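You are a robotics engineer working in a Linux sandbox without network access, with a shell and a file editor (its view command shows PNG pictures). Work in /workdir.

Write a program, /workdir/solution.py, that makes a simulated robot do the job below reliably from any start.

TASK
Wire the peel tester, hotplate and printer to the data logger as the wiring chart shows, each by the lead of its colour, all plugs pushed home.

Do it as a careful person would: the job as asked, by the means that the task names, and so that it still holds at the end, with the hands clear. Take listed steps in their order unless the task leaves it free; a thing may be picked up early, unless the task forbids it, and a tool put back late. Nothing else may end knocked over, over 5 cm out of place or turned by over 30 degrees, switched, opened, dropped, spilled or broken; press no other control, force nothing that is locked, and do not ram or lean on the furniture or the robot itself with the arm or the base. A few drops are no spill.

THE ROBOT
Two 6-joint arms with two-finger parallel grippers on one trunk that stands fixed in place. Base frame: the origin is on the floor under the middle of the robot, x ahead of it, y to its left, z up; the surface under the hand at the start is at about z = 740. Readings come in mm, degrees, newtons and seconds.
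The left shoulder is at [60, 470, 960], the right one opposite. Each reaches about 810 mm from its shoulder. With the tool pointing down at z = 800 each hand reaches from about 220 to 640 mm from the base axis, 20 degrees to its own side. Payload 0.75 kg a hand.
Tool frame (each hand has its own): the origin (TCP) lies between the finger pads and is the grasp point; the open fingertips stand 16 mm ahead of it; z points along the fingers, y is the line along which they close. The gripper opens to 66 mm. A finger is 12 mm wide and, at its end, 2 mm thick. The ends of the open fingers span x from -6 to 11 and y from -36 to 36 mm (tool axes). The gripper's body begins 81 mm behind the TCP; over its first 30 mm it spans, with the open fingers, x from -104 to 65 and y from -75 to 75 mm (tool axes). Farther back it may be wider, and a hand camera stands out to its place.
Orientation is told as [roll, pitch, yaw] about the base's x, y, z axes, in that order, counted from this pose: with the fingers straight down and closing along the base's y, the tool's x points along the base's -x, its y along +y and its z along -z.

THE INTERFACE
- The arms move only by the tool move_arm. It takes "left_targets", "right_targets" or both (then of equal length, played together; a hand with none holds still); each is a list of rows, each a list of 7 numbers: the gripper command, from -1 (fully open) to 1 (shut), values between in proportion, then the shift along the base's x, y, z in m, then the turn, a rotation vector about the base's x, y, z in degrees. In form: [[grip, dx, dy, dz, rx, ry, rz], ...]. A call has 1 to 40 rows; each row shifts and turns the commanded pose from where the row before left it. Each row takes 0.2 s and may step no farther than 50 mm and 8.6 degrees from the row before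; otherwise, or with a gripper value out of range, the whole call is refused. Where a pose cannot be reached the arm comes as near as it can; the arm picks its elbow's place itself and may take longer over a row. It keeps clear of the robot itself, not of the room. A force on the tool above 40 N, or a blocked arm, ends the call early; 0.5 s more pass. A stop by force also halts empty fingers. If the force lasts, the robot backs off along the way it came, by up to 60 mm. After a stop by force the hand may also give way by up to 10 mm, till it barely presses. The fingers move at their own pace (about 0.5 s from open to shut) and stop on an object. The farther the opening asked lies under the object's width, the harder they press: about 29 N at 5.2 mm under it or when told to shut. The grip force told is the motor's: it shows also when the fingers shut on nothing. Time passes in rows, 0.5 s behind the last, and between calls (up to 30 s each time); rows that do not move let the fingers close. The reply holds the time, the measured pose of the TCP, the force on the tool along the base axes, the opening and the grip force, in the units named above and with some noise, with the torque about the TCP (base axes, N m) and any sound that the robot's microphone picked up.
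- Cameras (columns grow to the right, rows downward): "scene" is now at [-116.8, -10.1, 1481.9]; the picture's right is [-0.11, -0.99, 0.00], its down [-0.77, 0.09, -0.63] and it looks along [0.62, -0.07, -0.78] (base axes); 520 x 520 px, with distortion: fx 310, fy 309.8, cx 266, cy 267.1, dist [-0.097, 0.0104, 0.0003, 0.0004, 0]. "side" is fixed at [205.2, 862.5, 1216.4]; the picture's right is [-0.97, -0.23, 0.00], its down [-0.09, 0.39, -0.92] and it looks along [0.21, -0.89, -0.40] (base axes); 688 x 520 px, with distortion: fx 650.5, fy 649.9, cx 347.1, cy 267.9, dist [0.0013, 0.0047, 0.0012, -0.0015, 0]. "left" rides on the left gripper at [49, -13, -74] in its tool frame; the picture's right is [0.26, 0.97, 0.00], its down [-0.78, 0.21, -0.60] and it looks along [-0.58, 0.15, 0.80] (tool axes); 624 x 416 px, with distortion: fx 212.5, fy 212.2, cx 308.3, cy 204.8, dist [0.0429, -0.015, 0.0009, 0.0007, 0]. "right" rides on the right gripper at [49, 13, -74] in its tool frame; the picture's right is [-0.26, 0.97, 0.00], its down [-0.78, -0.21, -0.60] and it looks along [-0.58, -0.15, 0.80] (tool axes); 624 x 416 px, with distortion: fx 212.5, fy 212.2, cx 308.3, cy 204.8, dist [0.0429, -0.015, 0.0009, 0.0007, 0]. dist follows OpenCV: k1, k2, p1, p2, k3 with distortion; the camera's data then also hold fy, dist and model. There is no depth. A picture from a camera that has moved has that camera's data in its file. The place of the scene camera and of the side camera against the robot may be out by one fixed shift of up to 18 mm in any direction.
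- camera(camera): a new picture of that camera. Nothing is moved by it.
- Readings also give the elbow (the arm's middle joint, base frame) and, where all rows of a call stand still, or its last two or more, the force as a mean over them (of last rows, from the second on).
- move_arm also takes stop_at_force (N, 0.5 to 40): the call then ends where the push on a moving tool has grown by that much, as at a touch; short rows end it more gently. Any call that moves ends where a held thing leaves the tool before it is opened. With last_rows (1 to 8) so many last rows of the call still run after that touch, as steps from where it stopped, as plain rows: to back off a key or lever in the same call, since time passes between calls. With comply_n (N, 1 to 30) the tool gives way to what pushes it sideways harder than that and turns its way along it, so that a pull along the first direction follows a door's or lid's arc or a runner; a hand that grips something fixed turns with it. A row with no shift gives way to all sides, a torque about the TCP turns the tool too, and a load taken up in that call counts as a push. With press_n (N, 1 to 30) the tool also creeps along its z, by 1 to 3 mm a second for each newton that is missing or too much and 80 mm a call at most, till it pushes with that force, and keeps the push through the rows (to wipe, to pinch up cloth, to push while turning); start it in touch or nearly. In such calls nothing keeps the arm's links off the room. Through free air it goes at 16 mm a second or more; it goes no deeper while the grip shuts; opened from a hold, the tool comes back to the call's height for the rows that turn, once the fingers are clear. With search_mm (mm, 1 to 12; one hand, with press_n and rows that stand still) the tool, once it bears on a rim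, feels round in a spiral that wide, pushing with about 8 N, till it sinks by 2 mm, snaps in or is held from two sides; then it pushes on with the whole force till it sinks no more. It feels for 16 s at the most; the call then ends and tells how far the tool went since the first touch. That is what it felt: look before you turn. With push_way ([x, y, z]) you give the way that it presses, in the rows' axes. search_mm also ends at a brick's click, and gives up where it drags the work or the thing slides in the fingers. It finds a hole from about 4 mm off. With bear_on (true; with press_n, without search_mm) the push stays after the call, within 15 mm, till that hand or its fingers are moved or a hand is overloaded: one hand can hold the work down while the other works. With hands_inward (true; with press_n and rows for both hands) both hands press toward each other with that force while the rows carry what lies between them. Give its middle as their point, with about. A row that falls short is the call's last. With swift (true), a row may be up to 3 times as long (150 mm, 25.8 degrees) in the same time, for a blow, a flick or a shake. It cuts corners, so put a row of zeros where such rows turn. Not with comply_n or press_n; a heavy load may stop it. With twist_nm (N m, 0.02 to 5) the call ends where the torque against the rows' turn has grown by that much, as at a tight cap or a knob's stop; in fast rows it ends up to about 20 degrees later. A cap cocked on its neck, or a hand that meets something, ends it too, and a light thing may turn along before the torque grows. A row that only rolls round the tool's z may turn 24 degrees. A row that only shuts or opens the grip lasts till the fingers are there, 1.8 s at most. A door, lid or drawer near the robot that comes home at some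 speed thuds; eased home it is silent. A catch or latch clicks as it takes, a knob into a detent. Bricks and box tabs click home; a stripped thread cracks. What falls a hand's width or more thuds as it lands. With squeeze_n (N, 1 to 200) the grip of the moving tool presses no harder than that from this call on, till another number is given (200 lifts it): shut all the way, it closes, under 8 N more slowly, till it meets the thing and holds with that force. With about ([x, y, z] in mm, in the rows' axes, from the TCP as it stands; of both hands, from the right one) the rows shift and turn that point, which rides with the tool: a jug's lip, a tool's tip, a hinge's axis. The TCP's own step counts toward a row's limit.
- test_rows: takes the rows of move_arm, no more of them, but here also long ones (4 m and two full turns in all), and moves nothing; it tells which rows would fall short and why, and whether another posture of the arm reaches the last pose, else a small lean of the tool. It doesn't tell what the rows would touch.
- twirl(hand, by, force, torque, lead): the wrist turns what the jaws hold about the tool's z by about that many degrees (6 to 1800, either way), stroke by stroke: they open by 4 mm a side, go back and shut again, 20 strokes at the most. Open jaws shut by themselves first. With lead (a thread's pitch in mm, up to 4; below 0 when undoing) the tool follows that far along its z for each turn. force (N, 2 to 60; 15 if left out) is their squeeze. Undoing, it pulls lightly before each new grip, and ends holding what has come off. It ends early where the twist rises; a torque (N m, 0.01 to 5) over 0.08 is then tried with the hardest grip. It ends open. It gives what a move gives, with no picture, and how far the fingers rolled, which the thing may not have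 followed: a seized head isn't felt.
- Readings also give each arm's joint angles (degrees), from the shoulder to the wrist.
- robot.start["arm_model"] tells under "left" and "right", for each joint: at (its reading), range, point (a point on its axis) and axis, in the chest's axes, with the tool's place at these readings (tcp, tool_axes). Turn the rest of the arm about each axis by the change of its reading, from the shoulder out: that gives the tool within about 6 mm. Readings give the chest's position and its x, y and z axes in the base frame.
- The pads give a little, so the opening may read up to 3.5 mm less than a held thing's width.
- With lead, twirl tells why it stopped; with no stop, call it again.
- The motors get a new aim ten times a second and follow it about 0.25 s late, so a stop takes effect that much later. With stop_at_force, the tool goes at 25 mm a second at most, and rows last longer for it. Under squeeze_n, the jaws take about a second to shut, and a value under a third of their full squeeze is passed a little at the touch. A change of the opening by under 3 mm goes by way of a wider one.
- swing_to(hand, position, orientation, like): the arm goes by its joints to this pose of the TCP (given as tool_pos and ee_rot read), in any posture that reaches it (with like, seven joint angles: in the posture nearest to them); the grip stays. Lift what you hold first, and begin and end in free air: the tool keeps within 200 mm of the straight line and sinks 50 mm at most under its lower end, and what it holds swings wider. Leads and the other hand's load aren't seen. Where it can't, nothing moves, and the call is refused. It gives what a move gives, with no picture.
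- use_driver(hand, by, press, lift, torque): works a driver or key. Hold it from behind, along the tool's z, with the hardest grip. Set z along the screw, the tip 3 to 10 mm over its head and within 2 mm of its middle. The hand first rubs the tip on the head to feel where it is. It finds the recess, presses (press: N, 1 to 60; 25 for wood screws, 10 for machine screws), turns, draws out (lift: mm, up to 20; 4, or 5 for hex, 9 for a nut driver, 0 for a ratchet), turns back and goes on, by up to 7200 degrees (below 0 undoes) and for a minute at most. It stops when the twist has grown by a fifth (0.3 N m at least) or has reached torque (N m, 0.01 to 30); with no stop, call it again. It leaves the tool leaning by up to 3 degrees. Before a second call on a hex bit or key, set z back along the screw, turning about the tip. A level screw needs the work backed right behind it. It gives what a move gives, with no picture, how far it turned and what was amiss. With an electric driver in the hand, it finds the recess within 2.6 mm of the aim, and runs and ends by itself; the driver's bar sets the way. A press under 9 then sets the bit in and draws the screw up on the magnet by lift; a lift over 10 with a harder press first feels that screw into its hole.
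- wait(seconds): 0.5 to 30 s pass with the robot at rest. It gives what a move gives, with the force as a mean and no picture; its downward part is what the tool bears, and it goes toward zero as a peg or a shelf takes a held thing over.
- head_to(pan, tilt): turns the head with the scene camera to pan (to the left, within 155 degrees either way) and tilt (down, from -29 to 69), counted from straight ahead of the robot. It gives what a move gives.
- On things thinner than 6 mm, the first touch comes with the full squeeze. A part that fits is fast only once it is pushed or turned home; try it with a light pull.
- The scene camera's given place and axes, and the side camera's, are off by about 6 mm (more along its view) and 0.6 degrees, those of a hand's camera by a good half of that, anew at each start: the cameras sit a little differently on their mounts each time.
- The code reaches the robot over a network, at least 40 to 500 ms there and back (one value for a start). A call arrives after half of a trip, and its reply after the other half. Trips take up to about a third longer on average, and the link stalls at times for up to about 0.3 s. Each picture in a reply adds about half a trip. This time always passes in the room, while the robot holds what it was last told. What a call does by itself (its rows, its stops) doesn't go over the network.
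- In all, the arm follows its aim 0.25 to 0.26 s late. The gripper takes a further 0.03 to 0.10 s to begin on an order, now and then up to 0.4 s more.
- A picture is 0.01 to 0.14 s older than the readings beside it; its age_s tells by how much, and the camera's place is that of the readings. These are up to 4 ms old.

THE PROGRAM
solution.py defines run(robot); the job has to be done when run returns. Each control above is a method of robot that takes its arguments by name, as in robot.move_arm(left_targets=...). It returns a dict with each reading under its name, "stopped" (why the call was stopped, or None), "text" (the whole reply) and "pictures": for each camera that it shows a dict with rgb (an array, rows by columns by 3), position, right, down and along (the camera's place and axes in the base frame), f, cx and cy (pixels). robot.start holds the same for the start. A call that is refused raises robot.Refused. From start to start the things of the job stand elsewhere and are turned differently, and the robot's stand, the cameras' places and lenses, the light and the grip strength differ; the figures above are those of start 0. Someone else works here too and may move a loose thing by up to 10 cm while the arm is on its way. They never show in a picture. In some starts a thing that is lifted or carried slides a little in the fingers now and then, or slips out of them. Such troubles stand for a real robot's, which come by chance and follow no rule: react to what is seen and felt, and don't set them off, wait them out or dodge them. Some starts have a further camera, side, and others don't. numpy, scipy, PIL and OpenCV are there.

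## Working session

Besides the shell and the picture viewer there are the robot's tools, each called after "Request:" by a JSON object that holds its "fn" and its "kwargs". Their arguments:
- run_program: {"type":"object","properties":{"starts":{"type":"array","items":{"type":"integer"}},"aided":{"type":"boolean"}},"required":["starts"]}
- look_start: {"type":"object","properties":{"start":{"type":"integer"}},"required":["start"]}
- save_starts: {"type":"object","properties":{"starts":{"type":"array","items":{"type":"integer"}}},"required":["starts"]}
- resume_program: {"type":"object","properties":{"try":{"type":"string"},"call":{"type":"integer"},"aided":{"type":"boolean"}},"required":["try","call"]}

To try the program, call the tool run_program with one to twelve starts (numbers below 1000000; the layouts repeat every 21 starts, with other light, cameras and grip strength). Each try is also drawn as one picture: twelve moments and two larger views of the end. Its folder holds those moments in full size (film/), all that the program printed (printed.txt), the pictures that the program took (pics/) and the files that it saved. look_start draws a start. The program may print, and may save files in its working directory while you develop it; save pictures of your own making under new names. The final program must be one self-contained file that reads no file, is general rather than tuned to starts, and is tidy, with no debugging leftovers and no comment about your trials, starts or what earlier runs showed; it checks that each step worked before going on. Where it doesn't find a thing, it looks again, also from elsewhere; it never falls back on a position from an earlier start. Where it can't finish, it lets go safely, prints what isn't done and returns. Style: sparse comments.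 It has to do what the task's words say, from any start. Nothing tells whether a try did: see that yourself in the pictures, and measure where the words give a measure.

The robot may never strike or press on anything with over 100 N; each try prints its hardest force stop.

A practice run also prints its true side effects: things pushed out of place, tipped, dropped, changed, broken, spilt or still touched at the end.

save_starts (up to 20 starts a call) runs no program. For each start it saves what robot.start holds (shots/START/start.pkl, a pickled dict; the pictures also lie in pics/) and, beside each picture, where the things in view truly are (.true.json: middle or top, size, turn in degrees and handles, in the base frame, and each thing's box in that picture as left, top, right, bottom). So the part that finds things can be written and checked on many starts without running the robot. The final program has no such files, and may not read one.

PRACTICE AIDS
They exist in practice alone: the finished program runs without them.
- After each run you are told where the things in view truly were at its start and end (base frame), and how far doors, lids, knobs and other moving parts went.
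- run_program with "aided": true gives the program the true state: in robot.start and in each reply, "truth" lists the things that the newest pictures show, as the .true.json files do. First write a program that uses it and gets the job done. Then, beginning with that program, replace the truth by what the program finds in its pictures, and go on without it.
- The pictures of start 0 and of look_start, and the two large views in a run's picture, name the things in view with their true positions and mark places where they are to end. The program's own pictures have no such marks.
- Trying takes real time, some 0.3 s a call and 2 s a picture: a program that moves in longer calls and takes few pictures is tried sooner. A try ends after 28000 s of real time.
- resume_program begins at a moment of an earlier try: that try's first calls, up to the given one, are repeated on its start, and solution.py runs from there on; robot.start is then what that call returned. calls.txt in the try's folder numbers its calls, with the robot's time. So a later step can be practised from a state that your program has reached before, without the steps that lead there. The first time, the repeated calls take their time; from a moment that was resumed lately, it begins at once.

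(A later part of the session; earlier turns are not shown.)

View /tmp/sheet.png

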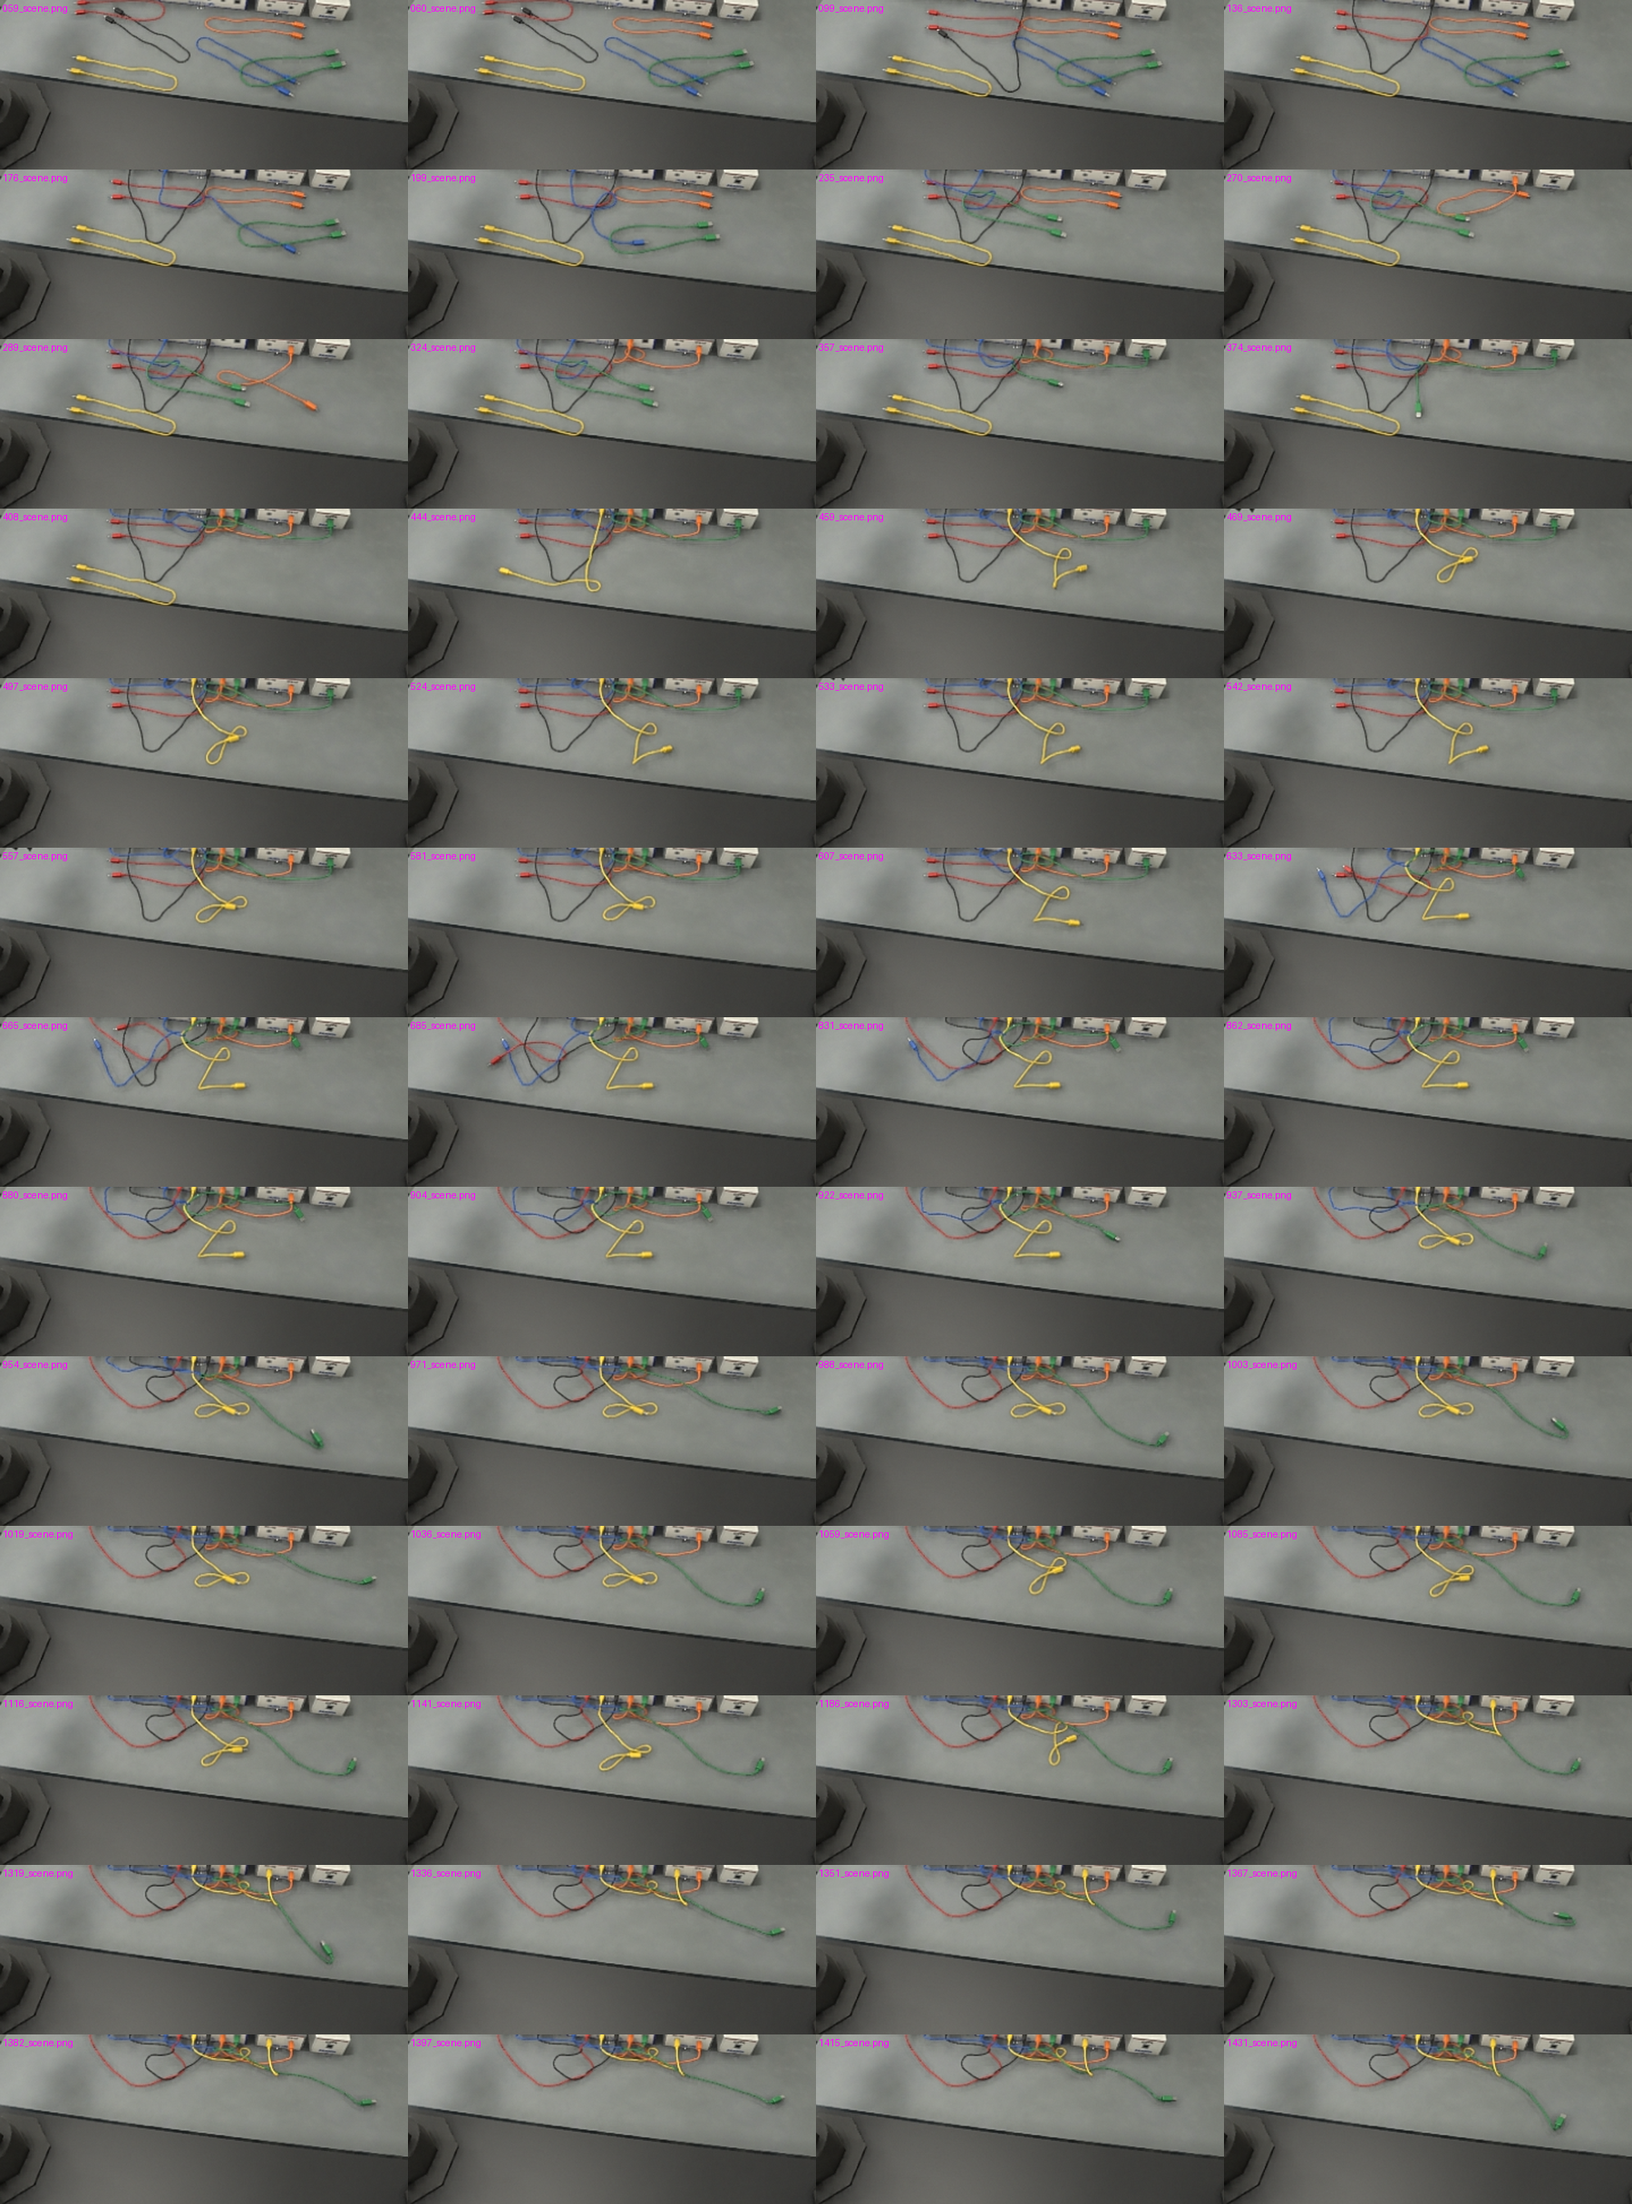

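```bash
cd /workdir && cat src/p4_plug.py src/p5_rig.py
```

```text
# ---------------------------------------------------------------- plugs

# A plug's frame: origin in the middle of its body, x toward its tip. Half sizes of the body and of the tip.
SHAPES = {'jack': ((13.4, 6, 6), (7, 1.75, 1.75)), 'barrel': ((13.8, 6.5, 6.5), (5, 2.75, 2.75)),
          'net': ((13.3, 7.5, 6), (6.5, 6, 4))}
# A twist in its lead can stand a square plug on one edge, so that the fingers get it across the corners.
EDGED = {kind: kind + ' on edge' for kind in ('jack', 'barrel')}
SHAPES.update({edged: SHAPES[kind] for kind, edged in EDGED.items()})
# Span of hues and usual saturation.
COLOURS = {'red': (-22, 10, 0.6), 'orange': (11, 34, 0.68), 'yellow': (35, 75, 0.62), 'green': (105, 175, 0.4),
           'blue': (-165, -115, 0.62), 'black': None}
CORNERS = np.array(list(itertools.product((1, -1), repeat=3)), float)


@functools.lru_cache
def plug_parts(kind):
    """Point clouds of the rounded body, the strain relief and the tip."""
    body, tip = SHAPES[kind]
    ball = np.array([p for p in itertools.product((0, 0.5, 1), repeat=3) if max(p) == 1])
    ball /= norm(ball, axis=1)[:, None]
    ring = np.array([turn([a, 0, 0])[:, 1] for a in range(0, 360, 20)])
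    roll = turn([45 * (kind in EDGED.values()), 0, 0])
    return ((CORNERS[:, None] * (np.array(body) + 2.6 * (ball - 1))).reshape(-1, 3) @ roll,
            np.r_[4 * ring - [body[0], 0, 0], 3 * ring - [body[0] + 11, 0, 0]],
            CORNERS * tip + [body[0] + tip[0], 0, 0])


def table_grid(row, step, height=0.):
    """Points over the table in front of the row of instruments."""
    x, y = np.meshgrid(np.arange(-330, 20, step), np.arange(-620, 620, step), indexing='ij')
    return row @ np.stack([x, y, np.full(x.shape, TABLE + height - row.p[2])], -1)


def balanced(view, row):
    """The picture in units of the table's grey."""
    uv = view.project(table_grid(row, 6)[7:-5])
    seen = view.at(uv)[view.at(uv, view.free) > 0.99]
    if len(seen) < 100:
        seen = view.rgb[view.free > 0]
    return view.rgb / (np.median(seen, axis=0) + 1).astype(np.float32)


def strands(view, row, grid):
    """How surely something thin lies over each point of the grid."""
    top = view.at(view.project(grid), balanced(view, row))
    bare = cv2.medianBlur(np.clip(100 * top, 0, 255).astype(np.uint8), 31) / 100
    return np.clip(5 * np.abs(top - bare).max(2) - 0.6, 0, 1)


def tint(rgb, colour):
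    """How surely each pixel shows the colour, from 0 to about 1, and a measure of it that mixes linearly."""
    light = rgb.max(-1)
    r, g, b = np.moveaxis(rgb, -1, 0)
    x, y = r - (g + b) / 2, 0.866 * (g - b)
    saturation = np.hypot(x, y) / (0.85 * light + 0.2)
    if colour == 'black':
        return np.clip(-np.log(0.85 * light + 0.1) - 2 * np.maximum(saturation - 0.12, 0), 0, 2), -light
    hue, (low, high, usual) = np.degrees(np.arctan2(y, x)), COLOURS[colour]
    way = turn([0, 0, (low + high) / 2])[:, 0].tolist()
    return np.clip(np.minimum(hue - low, high - hue) / 5 + 0.5, 0, 1) * saturation / usual, way[0] * x + way[1] * y


@functools.lru_cache
def plug_kernel(yaw):
    """Weights on a 2 mm grid that answer to a plug's body, bare beside and ahead, with its lead behind."""
    grid = np.stack(np.meshgrid(*[2. * np.arange(-20, 21)] * 2, indexing='ij'), -1) @ turn([0, 0, yaw])[:2, :2]
    kernel = np.zeros((41, 41))
    for weight, x, y, half_x, half_y in ((1, 0, 0, 11, 5.5), (-0.7, 0, 15, 13, 3), (-0.3, 21, 0, 3, 6),
                                         (0.3, -25, 0, 8, 2.5), (-0.3, -25, 12, 8, 3)):
        patch = np.clip((half_x - abs(grid[..., 0] - x)) / 2 + 0.5, 0, 1) * np.clip(
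            (half_y - abs(abs(grid[..., 1]) - y)) / 2 + 0.5, 0, 1)
        kernel += weight * patch / patch.sum()
    return kernel.astype(np.float32)


def spot_plugs(view, row, count):
    """Scores and frames of what looks most like plugs on the table."""
    grid = table_grid(row, 2, 7)
    uv = view.project(grid)
    free = (view.at(uv, view.free) > 0.99) & (norm(grid - view.pose.p, axis=2) < view.range) & (abs(grid[..., 1]) < 660)
    image = cv2.morphologyEx(np.minimum(view.at(uv, view.signal), 1.2), cv2.MORPH_TOPHAT, np.ones((1, 125), np.uint8))
    yaws = range(0, 360, 15)
    scores = np.array([cv2.filter2D(image, -1, plug_kernel(yaw), borderType=cv2.BORDER_REPLICATE) for yaw in yaws])
    best = scores.max(0) * cv2.erode(free.astype(np.uint8), np.ones((7, 7), np.uint8))
    best[:12] = best[-14:] = 0
    found = []
    for _ in range(count):
        _, top, _, (j, i) = cv2.minMaxLoc(best)
        if top < 0.15:
            break
        yaw = yaws[scores[:, i, j].argmax()]
        cv2.ellipse(best, (j, i), (5, 17), -yaw, 0, 360, 0, -1)
        found.append((top, level(grid[i, j], heading(row.R[:, 0]) + yaw)))
    return found


def outline(view, frame, kind):
    """Points of the plug that lie on its outline in this view, their pixels and the outward normals."""
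    to_camera = view.pose.inv() @ frame
    parts = plug_parts(kind)
    flat = [view.pixels(to_camera @ part).astype(np.float32) for part in parts]
    rims = [cv2.convexHull(uv, returnPoints=False).ravel() for uv in flat]
    tip_in_front = to_camera.inv().p[0] > SHAPES[kind][0][0]
    spacing = cv2.arcLength(flat[0][rims[0]], True) / 90 + 1e-3
    found = []
    for k, others in ((0, (1, 2) if tip_in_front else (1,)), (1, (0,))):
        loop = np.r_[rims[k], rims[k][0]]
        run = np.r_[0, np.cumsum(norm(np.diff(flat[k][loop], axis=0), axis=1))]
        spots = np.linspace(0, run[-1], int(np.clip(run[-1] / spacing, 8, 90)), endpoint=False)
        points = np.array([np.interp(spots, run, axis) for axis in parts[k][loop].T]).T
        uv = view.pixels(to_camera @ points)
        along = np.roll(uv, -1, 0) - np.roll(uv, 1, 0)
        normals = along[:, ::-1] * [1, -1] / (norm(along, axis=1)[:, None] + 1e-9)
        keep = np.ones(len(uv), bool) if k == 0 else points[:, 0] > parts[1][:, 0].min() + 1
        for other in others:
            keep &= [cv2.pointPolygonTest(flat[other][rims[other]], tuple(p), True) < -1.5 for p in uv]
        found.append((points[keep], uv[keep], normals[keep]))
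    return [np.concatenate(x) for x in zip(*found)]


def lead_side(view, frame, shifts=0.):
    """How much more of the colour shows behind the plug than ahead of it."""
    line = np.outer(np.arange(21, 30, 2), [1, 0, 0])
    behind, ahead = (view.at(view.project(frame @ (k * line)) + shifts, view.signal) for k in (-1, 1))
    return (np.minimum(behind, 0.8) - np.minimum(ahead, 0.8)).mean(-1)


def match_plug(view, frames, kind, reach):
    """Slides each frame's outline over the picture. Gives the frame, moved in its plane, that fits best."""
    best = (-np.inf, frames[0])
    shifts = np.stack(np.meshgrid(*[np.arange(-reach, reach + 1, 1.5)] * 2), -1).reshape(-1, 1, 2)
    for frame in frames:
        _, uv, normals = outline(view, frame, kind)
        if len(uv) < 20:
            continue
        uv, normals = uv[::2] + shifts, normals[::2]
        fall = view.at(uv - 1.8 * normals, view.signal) - view.at(uv + 1.8 * normals, view.signal)
        score = (np.clip(fall, -0.3, 0.6) * (view.at(uv, view.free) > 0.99)).mean(1)
        score += 0.15 * lead_side(view, frame, shifts)
        if score.max() > best[0]:
            slopes = (view.slopes(view.pose.inv() @ frame.p) @ view.pose.R.T @ frame.R)[:, :2]
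            best = (score.max(), frame @ Pose([*np.linalg.lstsq(slopes, shifts[score.argmax(), 0], rcond=0.1)[0], 0]))
    return best[1]


def edges(view, frame, kind, reach):
    """Looks for the plug's edge across its outline. Gives points, normals, edge pixels and the share found."""
    points, uv, normals = outline(view, frame, kind)
    if len(points) < 20:
        return points[:0], normals[:0], uv[:0], 0.
    steps = np.arange(-reach - 2.5, reach + 2.6, 0.5)
    profile = view.at(uv[:, None] + steps[:, None] * normals[:, None], view.signal)
    fall = (profile[:, :-2] - profile[:, 2:])[:, 3:-3]
    contrast = profile[:, :-8] - profile[:, 8:]
    offsets = steps[4:-4]
    merit = fall * np.clip(contrast / (profile[:, :-8] + 0.05) / 0.6, 0, 1) * (1 - 0.5 * (offsets / reach) ** 2)
    peaks = fall[:, 1:-1] >= np.maximum(fall[:, :-2], fall[:, 2:])
    rows, best = np.arange(len(uv)), 1 + (merit[:, 1:-1] * peaks).argmax(1)
    before, peak, after = (fall[rows, best + k] for k in (-1, 0, 1))
    offset = offsets[best] + 0.25 * np.clip((after - before) / np.maximum(2 * peak - before - after, 1e-3), -1, 1)
    good = (contrast[rows, best] > 0.18) & peaks[rows, best - 1]
    for _ in range(2):
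        across = offset[:, None] + np.linspace(-2, 2, 9)
        mix = view.at(uv[:, None] + across[..., None] * normals[:, None], view.linear)
        inside, outside = mix[:, 0], mix[:, -1]
        offset += np.clip(4.5 * (mix.mean(1) - (inside + outside) / 2) / np.maximum(inside - outside, 0.03), -0.7, 0.7)
    pixels = uv + offset[:, None] * normals
    good &= view.at(pixels, view.free) > 0.99
    return points[good], normals[good], pixels[good], np.mean(good & (np.abs(offset) < 1.2))


class Plug:
    """Where a plug is thought to be: its frame, the covariance of a nudge of it, and how well it showed."""

    def __init__(self, kind, frame, cover, share=0.):
        self.kind, self.frame, self.share = kind, frame, share
        self.cover = np.diag(np.square(cover, dtype=float)) if np.ndim(cover) == 1 else cover

    def loosened(self, spread):
        return Plug(self.kind, self.frame, self.cover + np.diag(np.square(spread)), self.share)

    def seen_from(self, pose):
        return Plug(self.kind, pose.inv() @ self.frame, self.cover, self.share)

    def drawn_to(self, frame, spread):
        """Takes in that the plug lies at frame, within spread."""
        gain = self.cover @ np.linalg.inv(self.cover + np.diag(np.square(spread)))
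        return Plug(self.kind, self.frame.nudged(gain @ self.frame.nudge_to(frame)), self.cover - gain @ self.cover,
                    self.share)

    def fitted(self, view, reaches=(5, 3, 2), start=None):
        """Takes in the outline in this view, which may be blurred outward all round."""
        frame, prior = start or self.frame, np.eye(7) / 0.6 ** 2
        prior[:6, :6] = np.linalg.inv(self.cover)
        for reach in reaches:
            points, normals, pixels, _ = edges(view, frame, self.kind, reach)
            if len(points) < 12:
                return Plug(self.kind, self.frame, self.cover)
            blur = 0.
            for scale in (reach, reach / 2, reach / 3):
                to_camera = view.pose.inv() @ frame
                c = to_camera @ points
                miss = ((pixels - view.pixels(c)) * normals).sum(1) - blur
                slopes = normals[:, None] @ view.slopes(c) @ to_camera.R @ motion_slopes(points)
                J = np.c_[slopes[:, 0], np.ones(len(c))]
                JW = J.T / (1 + (miss / scale) ** 2 / 2) ** 2 / view.doubt ** 2
                step = np.linalg.solve(JW @ J + prior, JW @ miss + prior @ np.r_[frame.nudge_to(self.frame), -blur])
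                frame, blur = frame.nudged(step[:6]), blur + step[6]
        share = min(1, view.doubt * edges(view, frame, self.kind, 2)[3])
        return Plug(self.kind, frame, np.linalg.inv(JW @ J + prior)[:6, :6], share)


def lying(frame, kind):
    return level([*frame.p[:2], TABLE + SHAPES[kind][0][2]], heading(frame.R[:, 0]))


def loose_plugs(view, row, kind):
    """What may be plugs on the table in a near view, best first."""
    plugs = []
    for _, guess in spot_plugs(view, row, 5):
        guess = lying(guess, kind)
        guesses = [guess.nudged([0, 0, 0, 0, 0, a + b]) for a in (0, 180) for b in (-24, -12, 0, 12, 24)]
        guess = match_plug(view, guesses, kind, 15)
        plug = Plug(kind, guess, [10, 10, 2.5, 8, 6, 15]).fitted(view)
        on_table = -315 < (row.inv() @ plug.frame.p)[0] < -5
        if on_table and lead_side(view, plug.frame) > 0.15 and filling(view, plug) > 0.5:
            # A knot of lead can have a plug's outline, the more so from afar, but it has no bright tip.
            tip = view.at(view.project(plug.frame @ lattice(range(14, 25), range(-4, 5), (-2, 0, 2))), view.shine)
            plug.share += 0.7 * np.clip(np.log(np.percentile(tip, 90) + 0.05), -0.5, 0.3)
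            plug.share -= max(0, norm(plug.frame.p - view.pose.p) - 150) / 250
            plugs.append(plug)
    plugs.sort(key=lambda plug: -plug.share)
    return [plug for i, plug in enumerate(plugs) if all(norm(plug.frame.p - other.frame.p) > 11 for other in plugs[:i])]


def lattice(*axes):
    return np.stack(np.meshgrid(*axes, indexing='ij'), -1).reshape(-1, 3).astype(float)


def filling(view, plug):
    """The share of the plug's body that shows its colour."""
    uv = view.project(plug.frame @ lattice(range(-11, 12, 2), (-3.5, 0, 3.5), (-3, 0, 3)))
    return np.mean(view.at(uv, view.signal) > 0.4)


def best_strand(view, frames):
    """The frame behind which a lead shows best, if there is one."""
    behind = lattice(range(-20, -3, 2), (0, -6, 6), (-3,))
    uv = view.project(np.array([frame @ behind for frame in frames]))
    signal = (np.minimum(view.at(uv, view.signal), 1) * view.at(uv, view.free)).reshape(len(frames), -1, 3)
    scores = signal.mean(1) @ [1, -0.5, -0.5]
    return frames[scores.argmax()] if scores.max() > 0.15 else None


def trace_lead(view, start):
    """Level frames along the lead behind start, each pointing toward it."""
    frames = [lying(start, 'jack')]
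    for _ in range(18):
        frame = best_strand(view, [frames[-1].nudged([0, 0, 0, 0, 0, a]) for a in range(-20, 21, 4)])
        if frame is None:
            break
        frames.append(frame @ Pose([-8, 0, 0]))
    return frames

# ---------------------------------------------------------------- the rig

class Rig:
    def __init__(self, robot):
        self.robot = robot
        self.frames = {}
        self.obstacles = {'room': (Pose(), ROOM)}
        self.scene_error = Pose()
        self.arms = {hand: Arm(robot, hand, self.obstacles) for hand in HANDS}
        self.panels = {name: Panel(name) for name in PANELS}
        self.calibration = Calibration(self.arms.values(), self.frames)

    def park(self, arm):
        aside = tool_pose([320, 490 * arm.side, TABLE + 220])
        if norm(arm.pose.p - aside.p) > 40:
            self.travel(arm, aside, low=130)

    def route(self, arm, goal, step=40., low=0.):
        """Poses on a way to goal: straight if that is clear, else higher up or more within the arm's reach."""
        here = arm.pose

        def beside(end, height, inward):
            way = np.array([350, 200 * arm.side, end.p[2]]) - end.p
            return end.shifted(way * min(1, inward / (norm(way) + 1)) + max(0, TABLE + height - end.p[2]) * UP)

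        for margin, height, inward in itertools.product((20, 6), (low, low + 45, 120, 170, 0), (0, 40, 90, 160)):
            ends = [beside(end, height, inward) for end in (here, goal)]
            goals = [p for p, q in zip(ends, (here, goal)) if norm(p.p - q.p) > 1] + [goal]
            if arm.plan(goals, step, margin) is not None:
                return goals

    def travel(self, arm, goal, step=40., low=0., rest=0):
        for _ in range(2):
            goals = self.route(arm, goal, step, low)
            if goals is None:
                raise Trouble('the %s arm has no way there' % arm.hand)
            arm.go(*goals, step=step, rest=rest)
            if norm(arm.pose.p - goal.p) < 25:
                return
        raise Trouble('the %s arm did not get there' % arm.hand)

    def take(self, arm):
        """Gets the other arm out of this one's way."""
        for other in self.arms.values():
            if other is not arm:
                self.park(other)

    def overview(self):
        for arm in self.arms.values():
            self.park(arm)
        self.scene = View(self.robot.camera(camera='scene')['pictures']['scene'], np.inf)
        self.scene.pose = self.scene_error.inv() @ self.scene.pose
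        for arm in self.arms.values():
            self.scene.hide(arm.pose @ hand_points(66))

    def register_scene(self):
        """Corrects the head camera's place by where it sees the panels."""
        self.overview()
        view, eye = self.scene, Pose(self.scene.pose.p)
        found = [(frame, *search_panel(view, self.panels[name], frame, 40, (0,), (0,), (0,)))
                 for name, frame in self.frames.items()]
        pairs = np.array([(frame.p, seen.p) for frame, score, seen in found if score > 0.5])
        if len(pairs) > 2:
            moved = fit_points(view, eye, pairs[:, 0] - eye.p, view.project(pairs[:, 1]), [9] * 3 + [0.3] * 3)[0]
            self.scene_error = moved @ eye.inv()

    @property
    def row(self):
        return self.frames[LOGGER]

    def socket(self, label):
        name, u, _ = SOCKETS[label]
        return self.frames[name] @ Pose([0, -u, 0])

    def sight(self, view, reaches=(6, 2), spread=(6, 6, 6, 2, 2, 2)):
        """Feeds the known panels in this view to the calibration."""
        total = 0
        for name, frame in list(self.frames.items()):
            frame, information, count = track_panel(view, self.panels[name], frame, reaches, spread)
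            if count >= 4:
                note('  sight', name, count, self.frames[name].nudge_to(frame))  #dbg
                self.calibration.add(view, name, frame, information)
                total += count
        if total:
            self.calibrate(view)
        return total

    def discover(self, view, name, guess, *search):
        panel = self.panels[name]
        score, frame = search_panel(view, panel, guess, *search)
        if score < 0.5:
            return False
        frame, information, count = track_panel(view, panel, frame, (8, 4, 2), [20, 20, 20, 6, 6, 6])
        note('  discover', name, score, count, len(panel.patches), frame.p, turn_of(frame.R))  #dbg
        if count < 0.7 * len(panel.patches):
            return False
        self.calibration.add(view, name, frame, information)
        self.calibrate(view)
        return True

    def calibrate(self, view):
        self.calibration.solve()
        self.obstacles.update({name: (frame, CASINGS[name]) for name, frame in self.frames.items()})
        view.arm.place(view)

    def aim(self, arm, target, distance, yaw, tilt, lean=0.):
        """The tool's pose from which target shows beside the fingers, at that distance from the camera."""
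        R = tool_pose(target, yaw, tilt, lean).R
        return Pose(target - R @ (arm.mount.p + distance * np.array([-0.2, -0.05 * arm.side, 0.98])), R)

    def visit(self, arm, pose, low=0.):
        """A view from that pose, if the arm gets there."""
        if arm.reach(pose, 66, 10) is not None:
            with contextlib.suppress(Trouble):
                self.take(arm)
                arm.asked_opening = 66.
                self.travel(arm, pose, low=low, rest=2)
                return arm.look()

    def find_logger(self, arm):
        for x, y, yaw in ((370, 60, 0), (430, 60, 0), (370, 150, 10), (370, 0, -15), (310, 60, 0), (400, -60, 0)):
            view = self.visit(arm, tool_pose([x, y * arm.side, TABLE + 150], yaw * arm.side, 55))
            guess = level([x, 0, TABLE + SOCKET_HEIGHT], 0)
            if view and self.discover(view, LOGGER, guess, 160, range(40, 250, 16), (-5, 0, 5), range(-15, 16, 6)):
                return
        raise Trouble('the data logger was not found')

    def survey(self, arm, shift):
        """Finds the instruments on this arm's side and calibrates the arm on them."""
        self.find_logger(arm)
        side = arm.side
        for along, distance, yaw, tilt, lean in ((20, 170, -10, 58, 0), (60, 170, 15, 45, 20), (60, 190, -30, 38, -10),
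                                                 (190, 180, 10, 55, 0), (290, 180, 18, 55, 0), (380, 180, 27, 55, 0),
                                                 (300, 200, 35, 40, 0), (330, 200, -25, 35, 0)):
            place = self.row @ Pose([0, (along + shift) * side, 0])
            yaw = heading(place.R[:, 0]) + yaw * side
            view = self.visit(arm, self.aim(arm, place.p, distance, yaw, tilt, lean * side))
            note('survey', arm.hand, along, view is not None)  #dbg
            if view is None:
                continue
            self.sight(view, (10, 4, 2), (10, 10, 10, 4, 4, 4))
            for name in PANELS:
                if name not in self.frames and along > 150:
                    self.discover(view, name, place, 110, (-28, -14, 0, 14, 28), (0,), (-6, 0, 6))

    def find_instruments(self):
        self.overview()
        for shift in (0, 45, -45):
            for arm in self.arms.values():
                self.survey(arm, shift)
            if len(self.frames) == len(PANELS):
                return self.register_scene()
        raise Trouble('not all of the instruments were found')

    def chart_views(self, chart):
        self.overview()
        yield self.scene
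        for tilt, distance, across in ((50, 330, -50), (40, 280, -100), (58, 380, 0), (45, 260, 30)):
            for arm in self.arms.values():
                yield self.visit(arm, self.aim(arm, chart @ [0, across, 0], distance, -8 * arm.side, tilt))

    def read_wiring(self):
        """Reads the chart from ever more places until it is clear. Gives each lead's colour and sockets."""
        chart = self.row @ Pose([255, 0, 130], turn([0, 30, 0]))
        same_kind = [[SOCKETS[a][2] == SOCKETS[b][2] for b in LOGGER_SOCKETS] for a in DEVICE_SOCKETS]
        readings = []
        for view in filter(None, self.chart_views(chart)):
            readings.append(read_chart(view, chart))
            sockets, colours = np.sum(readings, axis=0)
            (sockets, socket_margin), (colours, colour_margin) = best_match(sockets + same_kind), best_match(colours)
            note('wiring', sockets, socket_margin, colours, colour_margin)  #dbg
            if socket_margin > 0.09 and colour_margin > 1:
                return [(list(COLOURS)[c], LOGGER_SOCKETS[s], d) for c, s, d in zip(colours, sockets, DEVICE_SOCKETS)]
        raise Trouble('the wiring chart could not be read')
```

```bash
cd /workdir && cat src/p3_arm.py; cat src/dev_rec.py e7.py build.py lg ed.py; ls *.py | tr '\n' ' '
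```

```text
# ---------------------------------------------------------------- arms

# Friction lets each joint rest this far behind its command, in degrees.
PLAY = np.array([0.2, 0.75, 0.45, 0.16, 0.18, 0.16])
STIFFNESS = np.array([5., 5.2, 5.2, 1.5, 2.7, 1.5])  # N m per degree

# Convex parts of a finger in the tool's axes: x, y inside and outside of the shut finger, z.
FINGER = (
    [(8, 0.4, 2.8, 15.5), (-1, 0.4, 2.8, 15.5), (20, 5.7, 23, -37.5), (20, 6.8, 20, -59), (-24.7, 6.6, 20, -55.7)],
    [(23, 6.4, 25.3, -60), (28, 6.4, 25.3, -54), (28, 6.4, 25.3, -47), (23, 6.4, 25.3, -41), (16, 6.4, 25.3, -40)],
    [(21, 6.8, 25, -56), (20.4, 8, 25, -79), (-8.3, 7, 25, -65), (-24.7, 6.6, 20, -55.7)],
)

# Boxes, as spans in x, y and z: the walls and the robot's trunk in base axes, the gripper's body in the tool's axes,
# the instruments in their panels' axes.
ROOM = ((-1e3, 1e3, 690, 1e3, 0, 2e3), (-1e3, 1e3, -1e3, -690, 0, 2e3), (-1e3, 181, -1e3, 1e3, 0, 915))
GRIPPER = ((-32, 32, -75, 75, -111, -81), (30, 68, -35, 35, -111, -68), (-104, -32, -35, 35, -111, -85))
CASINGS = {'PEEL TESTER': ((0, 130, -125, 125, -35, 35), (10, 130, -123, 123, 35, 80)),
           LOGGER: ((0, 130, -133, 133, -35, 41), (125, 250, -200, 200, -35, 260)),
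           'HOTPLATE': ((0, 130, -66, 66, -35, 35), (8, 130, -60, 60, 35, 56)),
           'PRINTER': ((0, 130, -46, 46, -35, 35), (18, 130, -38, 38, 35, 64))}


@functools.lru_cache
def hand_points(opening):
    t = np.linspace(0, 1, 7)[:, None, None, None]
    parts = [finger_corners(part, side, opening) for part in FINGER for side in (1, -1)]
    parts += [np.array(list(itertools.product(b[:2], b[2:4], b[4:])), float) for b in GRIPPER]
    return np.unique(np.concatenate([(p[:, None] * t + p * (1 - t)).reshape(-1, 3) for p in parts]).round(), axis=0)


def finger_corners(part, side, opening):
    return np.array([[x, side * (y + opening / 2), z] for x, *ys, z in part for y in ys])


def clearance(points, obstacles):
    """Least distance from the points to the obstacles, each a frame and boxes in it, or to 2 mm under the table."""
    gap = points[:, 2].min() - TABLE + 2
    for frame, boxes in obstacles.values():
        local = frame.inv() @ points
        for box in np.array(boxes):
            gap = min(gap, np.maximum(box[::2] - local, local - box[1::2]).max(1).min())
    return gap


class Trouble(Exception):
    """A step did not work."""


class Arm:
    """One arm, moved by true poses: readings corrected by joint offsets, commands by the joints' play."""

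    def __init__(self, robot, hand, obstacles):
        self.robot, self.hand, self.side, self.obstacles = robot, hand, SIDE[hand], obstacles
        self.held = None
        self.chain = Chain(robot.start, hand)
        self.offsets, self.slack = np.zeros(6), np.zeros(6)
        self.asked_opening, self.blocked = 66., False
        self.read(robot.start)
        self.given_mount = self.chain.forward(self.q)[0].inv() @ View(robot.start['pictures'][hand]).pose
        self.mount = self.given_mount

    def read(self, reply):
        angles = Rotation.from_euler('xyz', reply[self.hand + '_ee_rot'], degrees=True)
        tool = Pose(reply[self.hand + '_tool_pos'], angles.as_matrix() @ TOOL_DOWN)
        self.q = self.chain.inverse(tool, np.array(reply[self.hand + '_joint angles'])[self.chain.used])[0]
        self.force = np.array(reply.get(self.hand + '_mean force', reply[self.hand + '_contact_force']), float)
        self.opening = reply[self.hand + '_opening']
        self.stopped = reply['stopped']

    @property
    def pose(self):
        return self.at(self.q)

    def at(self, q):
        return self.chain.forward(q + self.offsets)[0]

    def solve(self, goal, *seeds):
        """Joint readings for goal, with the elbow up and the wrist neither straight nor flipped over."""
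        for seed in seeds:
            q, miss = self.chain.inverse(goal, seed + self.offsets)
            if q[4] < 0:
                q[3:] = q[3] + 180, -q[4], q[5] + 180
                q, miss = self.chain.inverse(goal, q)
            q = wrap(q - self.offsets)
            inside = np.all((q > self.chain.limits[:, 0] + 3) & (q < self.chain.limits[:, 1] - 3))
            if miss < 0.5 and inside and q[2] > 25 and abs(q[3]) < 125 and q[4] > 10:
                return q

    def reach(self, goal, opening, margin=3.):
        """Joint readings for goal, if the arm can work there with the hand clear."""
        if clearance(goal @ hand_points(opening), self.obstacles) >= margin:
            q = self.solve(goal, self.chain.q0)
            if q is not None and 32 < q[2] < 148 and q[4] > 14 and abs(q[5]) < self.chain.limits[5, 1] - 9:
                return q

    def plan(self, goals, step=30., margin=20.):
        """Joint readings along a clear way through the goals, or None."""
        path = [self.q]
        for goal in goals:
            first = path[-1]
            last = self.solve(goal, first, self.chain.q0)
            if last is None:
                return None
            count = int(max(norm(goal.p - self.at(first).p) / step, np.abs(last - first).max() / 7.5)) + 1
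            path += [first + t * (last - first) for t in np.arange(1, count + 1) / count]
        hand = hand_points(round(self.opening if self.held else self.asked_opening))
        if self.held:
            hand = np.r_[hand, self.held.frame @ plug_parts(self.held.kind)[2]]
        places = [self.at(q) @ hand for q in path]
        gaps = np.array([clearance(place, self.obstacles) for place in places])
        run = np.r_[0, np.cumsum(norm(np.diff(places, axis=0), axis=2).mean(1))]
        needed = np.minimum(np.minimum(gaps[0] + 0.1 * run, max(gaps[-1], 3) + 0.1 * (run[-1] - run)) - 1.5, margin)
        return path if np.all(gaps >= needed) else None

    def send(self, commands, rest=1):
        """Runs through these joint commands, of which the first is the present one."""
        grip = float(np.clip(1 - self.asked_opening / 33, -1, 1))
        poses = [self.chain.forward(q)[0] for q in commands]
        rows = []
        for a, b in zip(poses, poses[1:]):
            shift, spin = b.p - a.p, turn_of(b.R @ a.R.T)
            count = int(max(norm(shift) / 49, norm(spin) / 8.4)) + 1
            rows += [[grip] + (np.r_[shift / 1000, spin] / count).tolist()] * count
        rows += [[grip] + [0.] * 6] * rest
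        for first in range(0, len(rows), 40):
            try:
                reply = self.robot.move_arm(**{self.hand + '_targets': rows[first:first + 40]})
            except self.robot.Refused as refusal:
                raise Trouble('a move of the %s arm was refused: %s' % (self.hand, refusal))
            self.read(reply)
            if self.stopped:
                break
        return reply

    def check(self):
        if self.stopped:
            self.slack = np.zeros(6)
            raise Trouble('the %s arm was stopped: %s' % (self.hand, self.stopped))

    def go(self, *goals, step=30., margin=0., rest=1):
        path = self.plan(goals, step, margin)
        if path is None:
            raise Trouble('the %s arm cannot go there' % self.hand)
        commands, run = [self.q + self.slack], np.zeros(6)
        for a, b in zip(path, path[1:]):
            run = np.where((b - a) * run >= 0, run, 0) + b - a
            self.slack = self.slack + (PLAY * np.sign(run) - self.slack) * np.clip(np.abs(run) / 0.1 - 0.3, 0, 1)
            commands.append(b + self.slack)
        self.send(commands, rest)
        self.check()

    def line_up(self, goal, way, back=8.):
        """Backs off and comes to goal along way with every joint sliding. Gives what is left of the way."""
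        end = self.solve(goal, self.q)
        start = self.solve(goal.shifted(-back * way), self.q)
        if end is None or start is None:
            raise Trouble('the %s arm cannot go there' % self.hand)
        sense = np.where(end >= start, 1, -1)
        start = end - sense * np.maximum(np.abs(end - start), 0.25)
        commands = [self.q + self.slack, start - sense * PLAY]
        self.slack = sense * PLAY
        self.send(commands + [start + t * (end - start) + self.slack for t in (0.1, 0.5, 0.8, 1)])
        self.check()
        miss = goal.p - self.pose.p
        self.blocked = norm(miss) > 6 and (norm(miss) > 13 or -self.force @ way > 6)
        if self.blocked:
            self.slack = self.slack + end - self.q
        return miss

    def command(self, joints):
        """Sets the joints' command. Tells whether a snap was heard."""
        start = self.q + self.slack
        reply = self.send([start, (start + joints) / 2, joints])
        self.slack = joints - self.q
        self.check()
        return 'snap' in str(reply.get('heard'))

    def creep(self, shift, push=(0, 0, 0)):
        """Shifts the command, and adds what the soft joints need to push harder by so many newtons."""
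        J = self.chain.forward(self.q)[1]
        return self.command(self.q + self.slack + np.linalg.solve(J, np.r_[shift, 0, 0, 0])
                            + np.degrees(J[:3].T @ push) / 1000 / STIFFNESS)

    def brace(self, way):
        """Takes up the joints' play for a move along way."""
        self.command(self.q + PLAY * np.tanh(30 * np.linalg.solve(self.chain.forward(self.q)[1], np.r_[way, 0, 0, 0])))

    def shove(self, way, limit, entry=-np.inf, sweep=0.):
        """Pushes along way in short steps, harder where it stalls. Up to entry it only sweeps lightly sideways.
        Tells whether something snapped in."""
        start, aim, gone, force, snaps = self.pose.p, 0., -2., 0., []
        while len(snaps) < 25 and not any(snaps[:-1]):
            last, gone = gone, (self.pose.p - start) @ way
            more = 4. * (gone - last < 1.2)
            if more and (force > (7 if gone < entry else 40) or norm(self.force) > limit):
                break
            snaps.append(self.creep((gone + 2.5 - aim) * way + sweep * (0 < gone < entry), more * way))
            aim, force = gone + 2.5, force + more
        note('  shove', len(snaps), any(snaps), gone, force, self.force)  #dbg
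        return self.command(self.q) or any(snaps)

    def open(self, opening):
        self.asked_opening = opening
        self.send([self.q], rest=2)

    def look(self):
        view = View(self.robot.camera(camera=self.hand)['pictures'][self.hand])
        view.q = self.chain.inverse(view.pose @ self.given_mount.inv(), self.q)[0]
        view.arm, view.opening = self, self.opening
        self.place(view)
        return view

    def place(self, view):
        view.tool = self.at(view.q)
        view.pose = view.tool @ self.mount
        view.free[:] = 1
        t = np.linspace(0, 1, 9)[:, None, None, None]
        for side, part in itertools.product((1, -1), FINGER):
            corners = finger_corners(part, side, view.opening)
            view.hide(view.tool @ (corners[:, None] * t + corners * (1 - t)).reshape(-1, 3))


def carried(point, frame):
    """Turns a shift and a turn about point, in base axes, into a nudge of frame."""
    A = np.kron(np.eye(2), frame.R.T)
    A[:3, 3:] = -frame.R.T @ np.radians(skew(frame.p - point))
    return A


class Calibration:
    """Joint offsets, camera mounts and panel places that best explain all views of the panels."""

    def __init__(self, arms, frames):
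        self.arms, self.frames, self.sightings = list(arms), frames, []

    def add(self, view, name, frame, information):
        self.frames.setdefault(name, level(frame.p, heading(frame.R[:, 0])))
        self.sightings.append((view.arm, view.q, name, view.pose.inv() @ frame, information))

    def solve(self, rounds=4):
        names = list(self.frames)
        size = 12 * len(self.arms) + 4 * len(names)
        stiffness = 1 / np.square(([1.5] * 3 + [3.] * 3 + [3.] * 3 + [0.4] * 3) * len(self.arms)
                                  + [1e3, 1e3, 0.7, 1e2] * len(names))
        for _ in range(rounds):
            away = [np.r_[a.offsets, a.given_mount.nudge_to(a.mount)] for a in self.arms]
            away += [[0, 0, self.frames[n].p[2] - TABLE - SOCKET_HEIGHT, 0] for n in names]
            H, g = np.diag(stiffness), -stiffness * np.concatenate(away)
            for arm, q, name, seen, information in self.sightings:
                tool, slopes = arm.chain.forward(q + arm.offsets)
                camera, frame = tool @ arm.mount, self.frames[name]
                miss = (camera @ seen).nudge_to(frame)
                by_camera = carried(camera.p, frame)
                J = np.zeros((6, size))
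                i, k = 12 * self.arms.index(arm), 12 * len(self.arms) + 4 * names.index(name)
                J[:, i:i + 6] = -carried(tool.p, frame) @ slopes
                J[:, i + 6:i + 12] = -by_camera @ np.kron(np.eye(2), camera.R)
                J[:, k:k + 4] = carried(frame.p, frame)[:, [0, 1, 2, 5]]
                noise = by_camera @ np.diag(np.square([0.3] * 3 + [0.12] * 3)) @ by_camera.T
                W = information @ np.linalg.inv(np.eye(6) + noise @ information)
                W = W / (1 + miss @ W @ miss / 15)
                H += J.T @ W @ J
                g -= J.T @ W @ miss
            step = np.linalg.solve(H, g)
            for i, arm in enumerate(self.arms):
                arm.offsets = arm.offsets + step[12 * i:12 * i + 6]
                arm.mount = arm.mount.nudged(step[12 * i + 6:12 * i + 12])
            for name, d in zip(names, step[12 * len(self.arms):].reshape(-1, 4)):
                self.frames[name] = level(self.frames[name].p + d[:3], heading(self.frames[name].R[:, 0]) + d[3])

# ---- development harness
import pickle, sys, types, time, io, traceback
np.set_printoptions(precision=2, suppress=True, linewidth=220)
_log = []
CAP = 1500
_rec = None
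def note(*a):
    _log.append('[%s] ' % (_rec.n if _rec else '') + ' '.join(('%.2f' % x if isinstance(x, float) else str(x)) for x in a).replace('  ', ' '))
    if _rec is None: print(_log[-1])
def _register():
    m = types.ModuleType('sol'); sys.modules['sol'] = m
    for k, v in list(globals().items()):
        if isinstance(v, type) and v.__module__ in (globals().get('__name__'), 'builtins', 'sol') and k[0].isupper():
            try: v.__module__ = 'sol'; setattr(m, k, v)
            except TypeError: pass
class _P(pickle.Pickler):
    def persistent_id(s, o):
        if isinstance(o, Recorder): return 'robot'
        if isinstance(o, Panel): return 'panel:' + o.name
def _loads(path, robot):
    _register()
    class U(pickle.Unpickler):
        def persistent_load(s, i): return robot if i == 'robot' else Panel(i[6:])
    return U(open(path, 'rb')).load()
def checkpoint(state, tag=''):
    if _rec is None: return
    _register(); note('checkpoint', tag)
    with open('ck_%d.pkl' % _rec.n, 'wb') as f: _P(f).dump(state)
    _rec.dump()
class Recorder:
    def __init__(s, robot, n=0):
        global _rec
        _rec = s
        s._r = robot; s.calls = {}; s.start = robot.start; s.Refused = robot.Refused; s.n = n; s.truth = robot.start.get('truth'); s.t0 = time.time()
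    def __getattr__(s, name):
        if name.startswith('_'): raise AttributeError(name)
        def call(**kw):
            s.n += 1; t = time.time()
            if s.n > CAP: raise RuntimeError('cap')
            r = getattr(s._r, name)(**kw)
            e = {k: v for k, v in r.items() if k != 'pictures'}
            e['pictures'] = {c: {k: v for k, v in p.items() if k != 'rgb'} for c, p in (r.get('pictures') or {}).items()}
            if r.get('truth') is not None: s.truth = r['truth']
            s.calls[s.n] = (name, kw, e, time.time() - t)
            return r
        return call
    def dump(s):
        pickle.dump(s.calls, open('calls.pkl', 'wb')); open('log.txt', 'w').write('\n'.join(_log) + '\n')
def harness(robot, main, resume=None):
    global CAP
    if resume:
        *resume, more = resume[min(resume, key=lambda t: abs(t - robot.start.get('clock', 1e9)))]; resume = tuple(resume); CAP = resume[1] + more
    r = Recorder(robot, resume[1] if resume else 0)
    try:
        if resume: main(r, _loads('/workdir/runs/%s/ck_%d.pkl' % resume, r))
        else: main(r)
    except Exception:
        note(traceback.format_exc()); print(traceback.format_exc()[-(40 if r.n > CAP else 600):])
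    finally:
        note('wall', time.time() - r.t0, 'in calls', sum(c[3] for c in r.calls.values())); r.dump()
def main(robot, job=None):
    if job is None:
        job = Job(robot)
        job.find_instruments()
        job.leads = job.order([Lead(*lead) for lead in job.read_wiring()])
        note([(l.colour, l.labels) for l in job.leads])
        for n, f in job.frames.items(): note(n, f.p, heading(f.R[:, 0]))
    job.plugged = set(job.plugged); job.obstacles['room'] = (Pose(), ROOM)
    job.doubtful = []
    if not hasattr(job, 'scene_error'): job.scene_error = Pose(); job.register_scene()
    for l in job.leads:
        l.laid = getattr(l, 'laid', []); l.seen = getattr(l, 'seen', []); l.hauls = getattr(l, 'hauls', 0); l.topples = getattr(l, 'topples', 0)
    job.fittings.clear()
    job.wire_all(job.leads)
    job.withdraw(); job.overview()
    print('missing', [l for l in SOCKETS if l not in job.plugged])
import sys,glob,re
parts=[open(f).read() for f in sorted(glob.glob('src/p*.py'))]
if sys.argv[1]=='final':
    txt=''.join(parts)
    txt=''.join(l for l in txt.splitlines(True) if not l.rstrip().endswith('#dbg'))
else:
    txt=''.join(parts)+open('src/dev_rec.py').read()+'\n'+open(sys.argv[1]).read()
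    if len(sys.argv)>2:
        import pickle
        R={}
        for a in sys.argv[2:]:
            run,ck,more=a.split(':'); C=pickle.load(open('runs/%s/calls.pkl'%run,'rb')); c=[C[k][2] for k in C if k<=int(ck) and 'clock' in C[k][2]][-1]
            R[round(c['clock'],1)]=(run,int(ck),int(more))
        txt+="\nRESUME=%r\n"%R
    else: txt+="\nRESUME=None\n"
    txt+="def run(robot): harness(robot, main, RESUME)\n"
compile(txt,'solution.py','exec')
open('solution.py','w').write(txt)
print(len(txt.splitlines()),'lines')
#!/bin/bash
# usage: lg run [grep -v pattern]
d=$(ls -d runs/$1* | tail -1); grep -v "sight\|survey\|discover${2:+\\|$2}" $d/log.txt | sed 's/array(//g; s/np.float64(//g; s/\])/]/g; s/  */ /g' | cut -c1-230
def sub(f,a,b,n=1):
    f='src/'+[x for x in __import__('os').listdir('src') if x.startswith(f)][0]
    s=open(f).read(); assert s.count(a)>=1,(f,a); open(f,'w').write(s.replace(a,b) if n==0 else s.replace(a,b,n))
def between(f,a,b,new):
    f='src/'+[x for x in __import__('os').listdir('src') if x.startswith(f)][0]
    s=open(f).read(); i=s.index(a); j=s.index(b,i+1) if b else len(s); open(f,'w').write(s[:i]+new+s[j:])
base.py bd1.py bd2.py bk1.py bk2.py bk3.py bk4.py bk5.py bk6.py bp.py bp2.py bp3.py bp4.py bp5.py build.py bx.py cal1.py cam.py ch1.py ch2.py db1.py db2.py dev.py devp.py e1.py e10.py e11.py e2.py e3.py e4.py e5.py e6.py e7.py e8.py e9.py ed.py edit1.py edit10.py edit11.py edit12.py edit13.py edit14.py edit2.py edit3.py edit4.py edit5.py edit6.py edit7.py edit8.py edit9.py ex1.py ex2.py ex3.py exl.py fe1.py fe2.py fe3.py fg1.py fg2.py final_v10.py fl1.py fl2.py fr1.py fr2.py fr3.py fr4.py gl.py gp1.py gs.py gv.py kin.py lib0.py ps1.py rp1.py sheet.py sl1.py solution.py st.py st1.py t1.py t10.py t11.py t12.py t2.py t3.py t4.py t5.py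 t6.py t7.py t8.py t9.py tr1.py tr2.py 
```

Request:
{"fn": "save_starts", "kwargs": {"starts": [295,314]}}

```text
shots/295: start.pkl, pics/000_scene.true.json, pics/000_right.true.json, pics/000_left.true.json, pics/000_side.true.json
shots/314: start.pkl, pics/000_scene.true.json, pics/000_right.true.json, pics/000_left.true.json, pics/000_side.true.json
```

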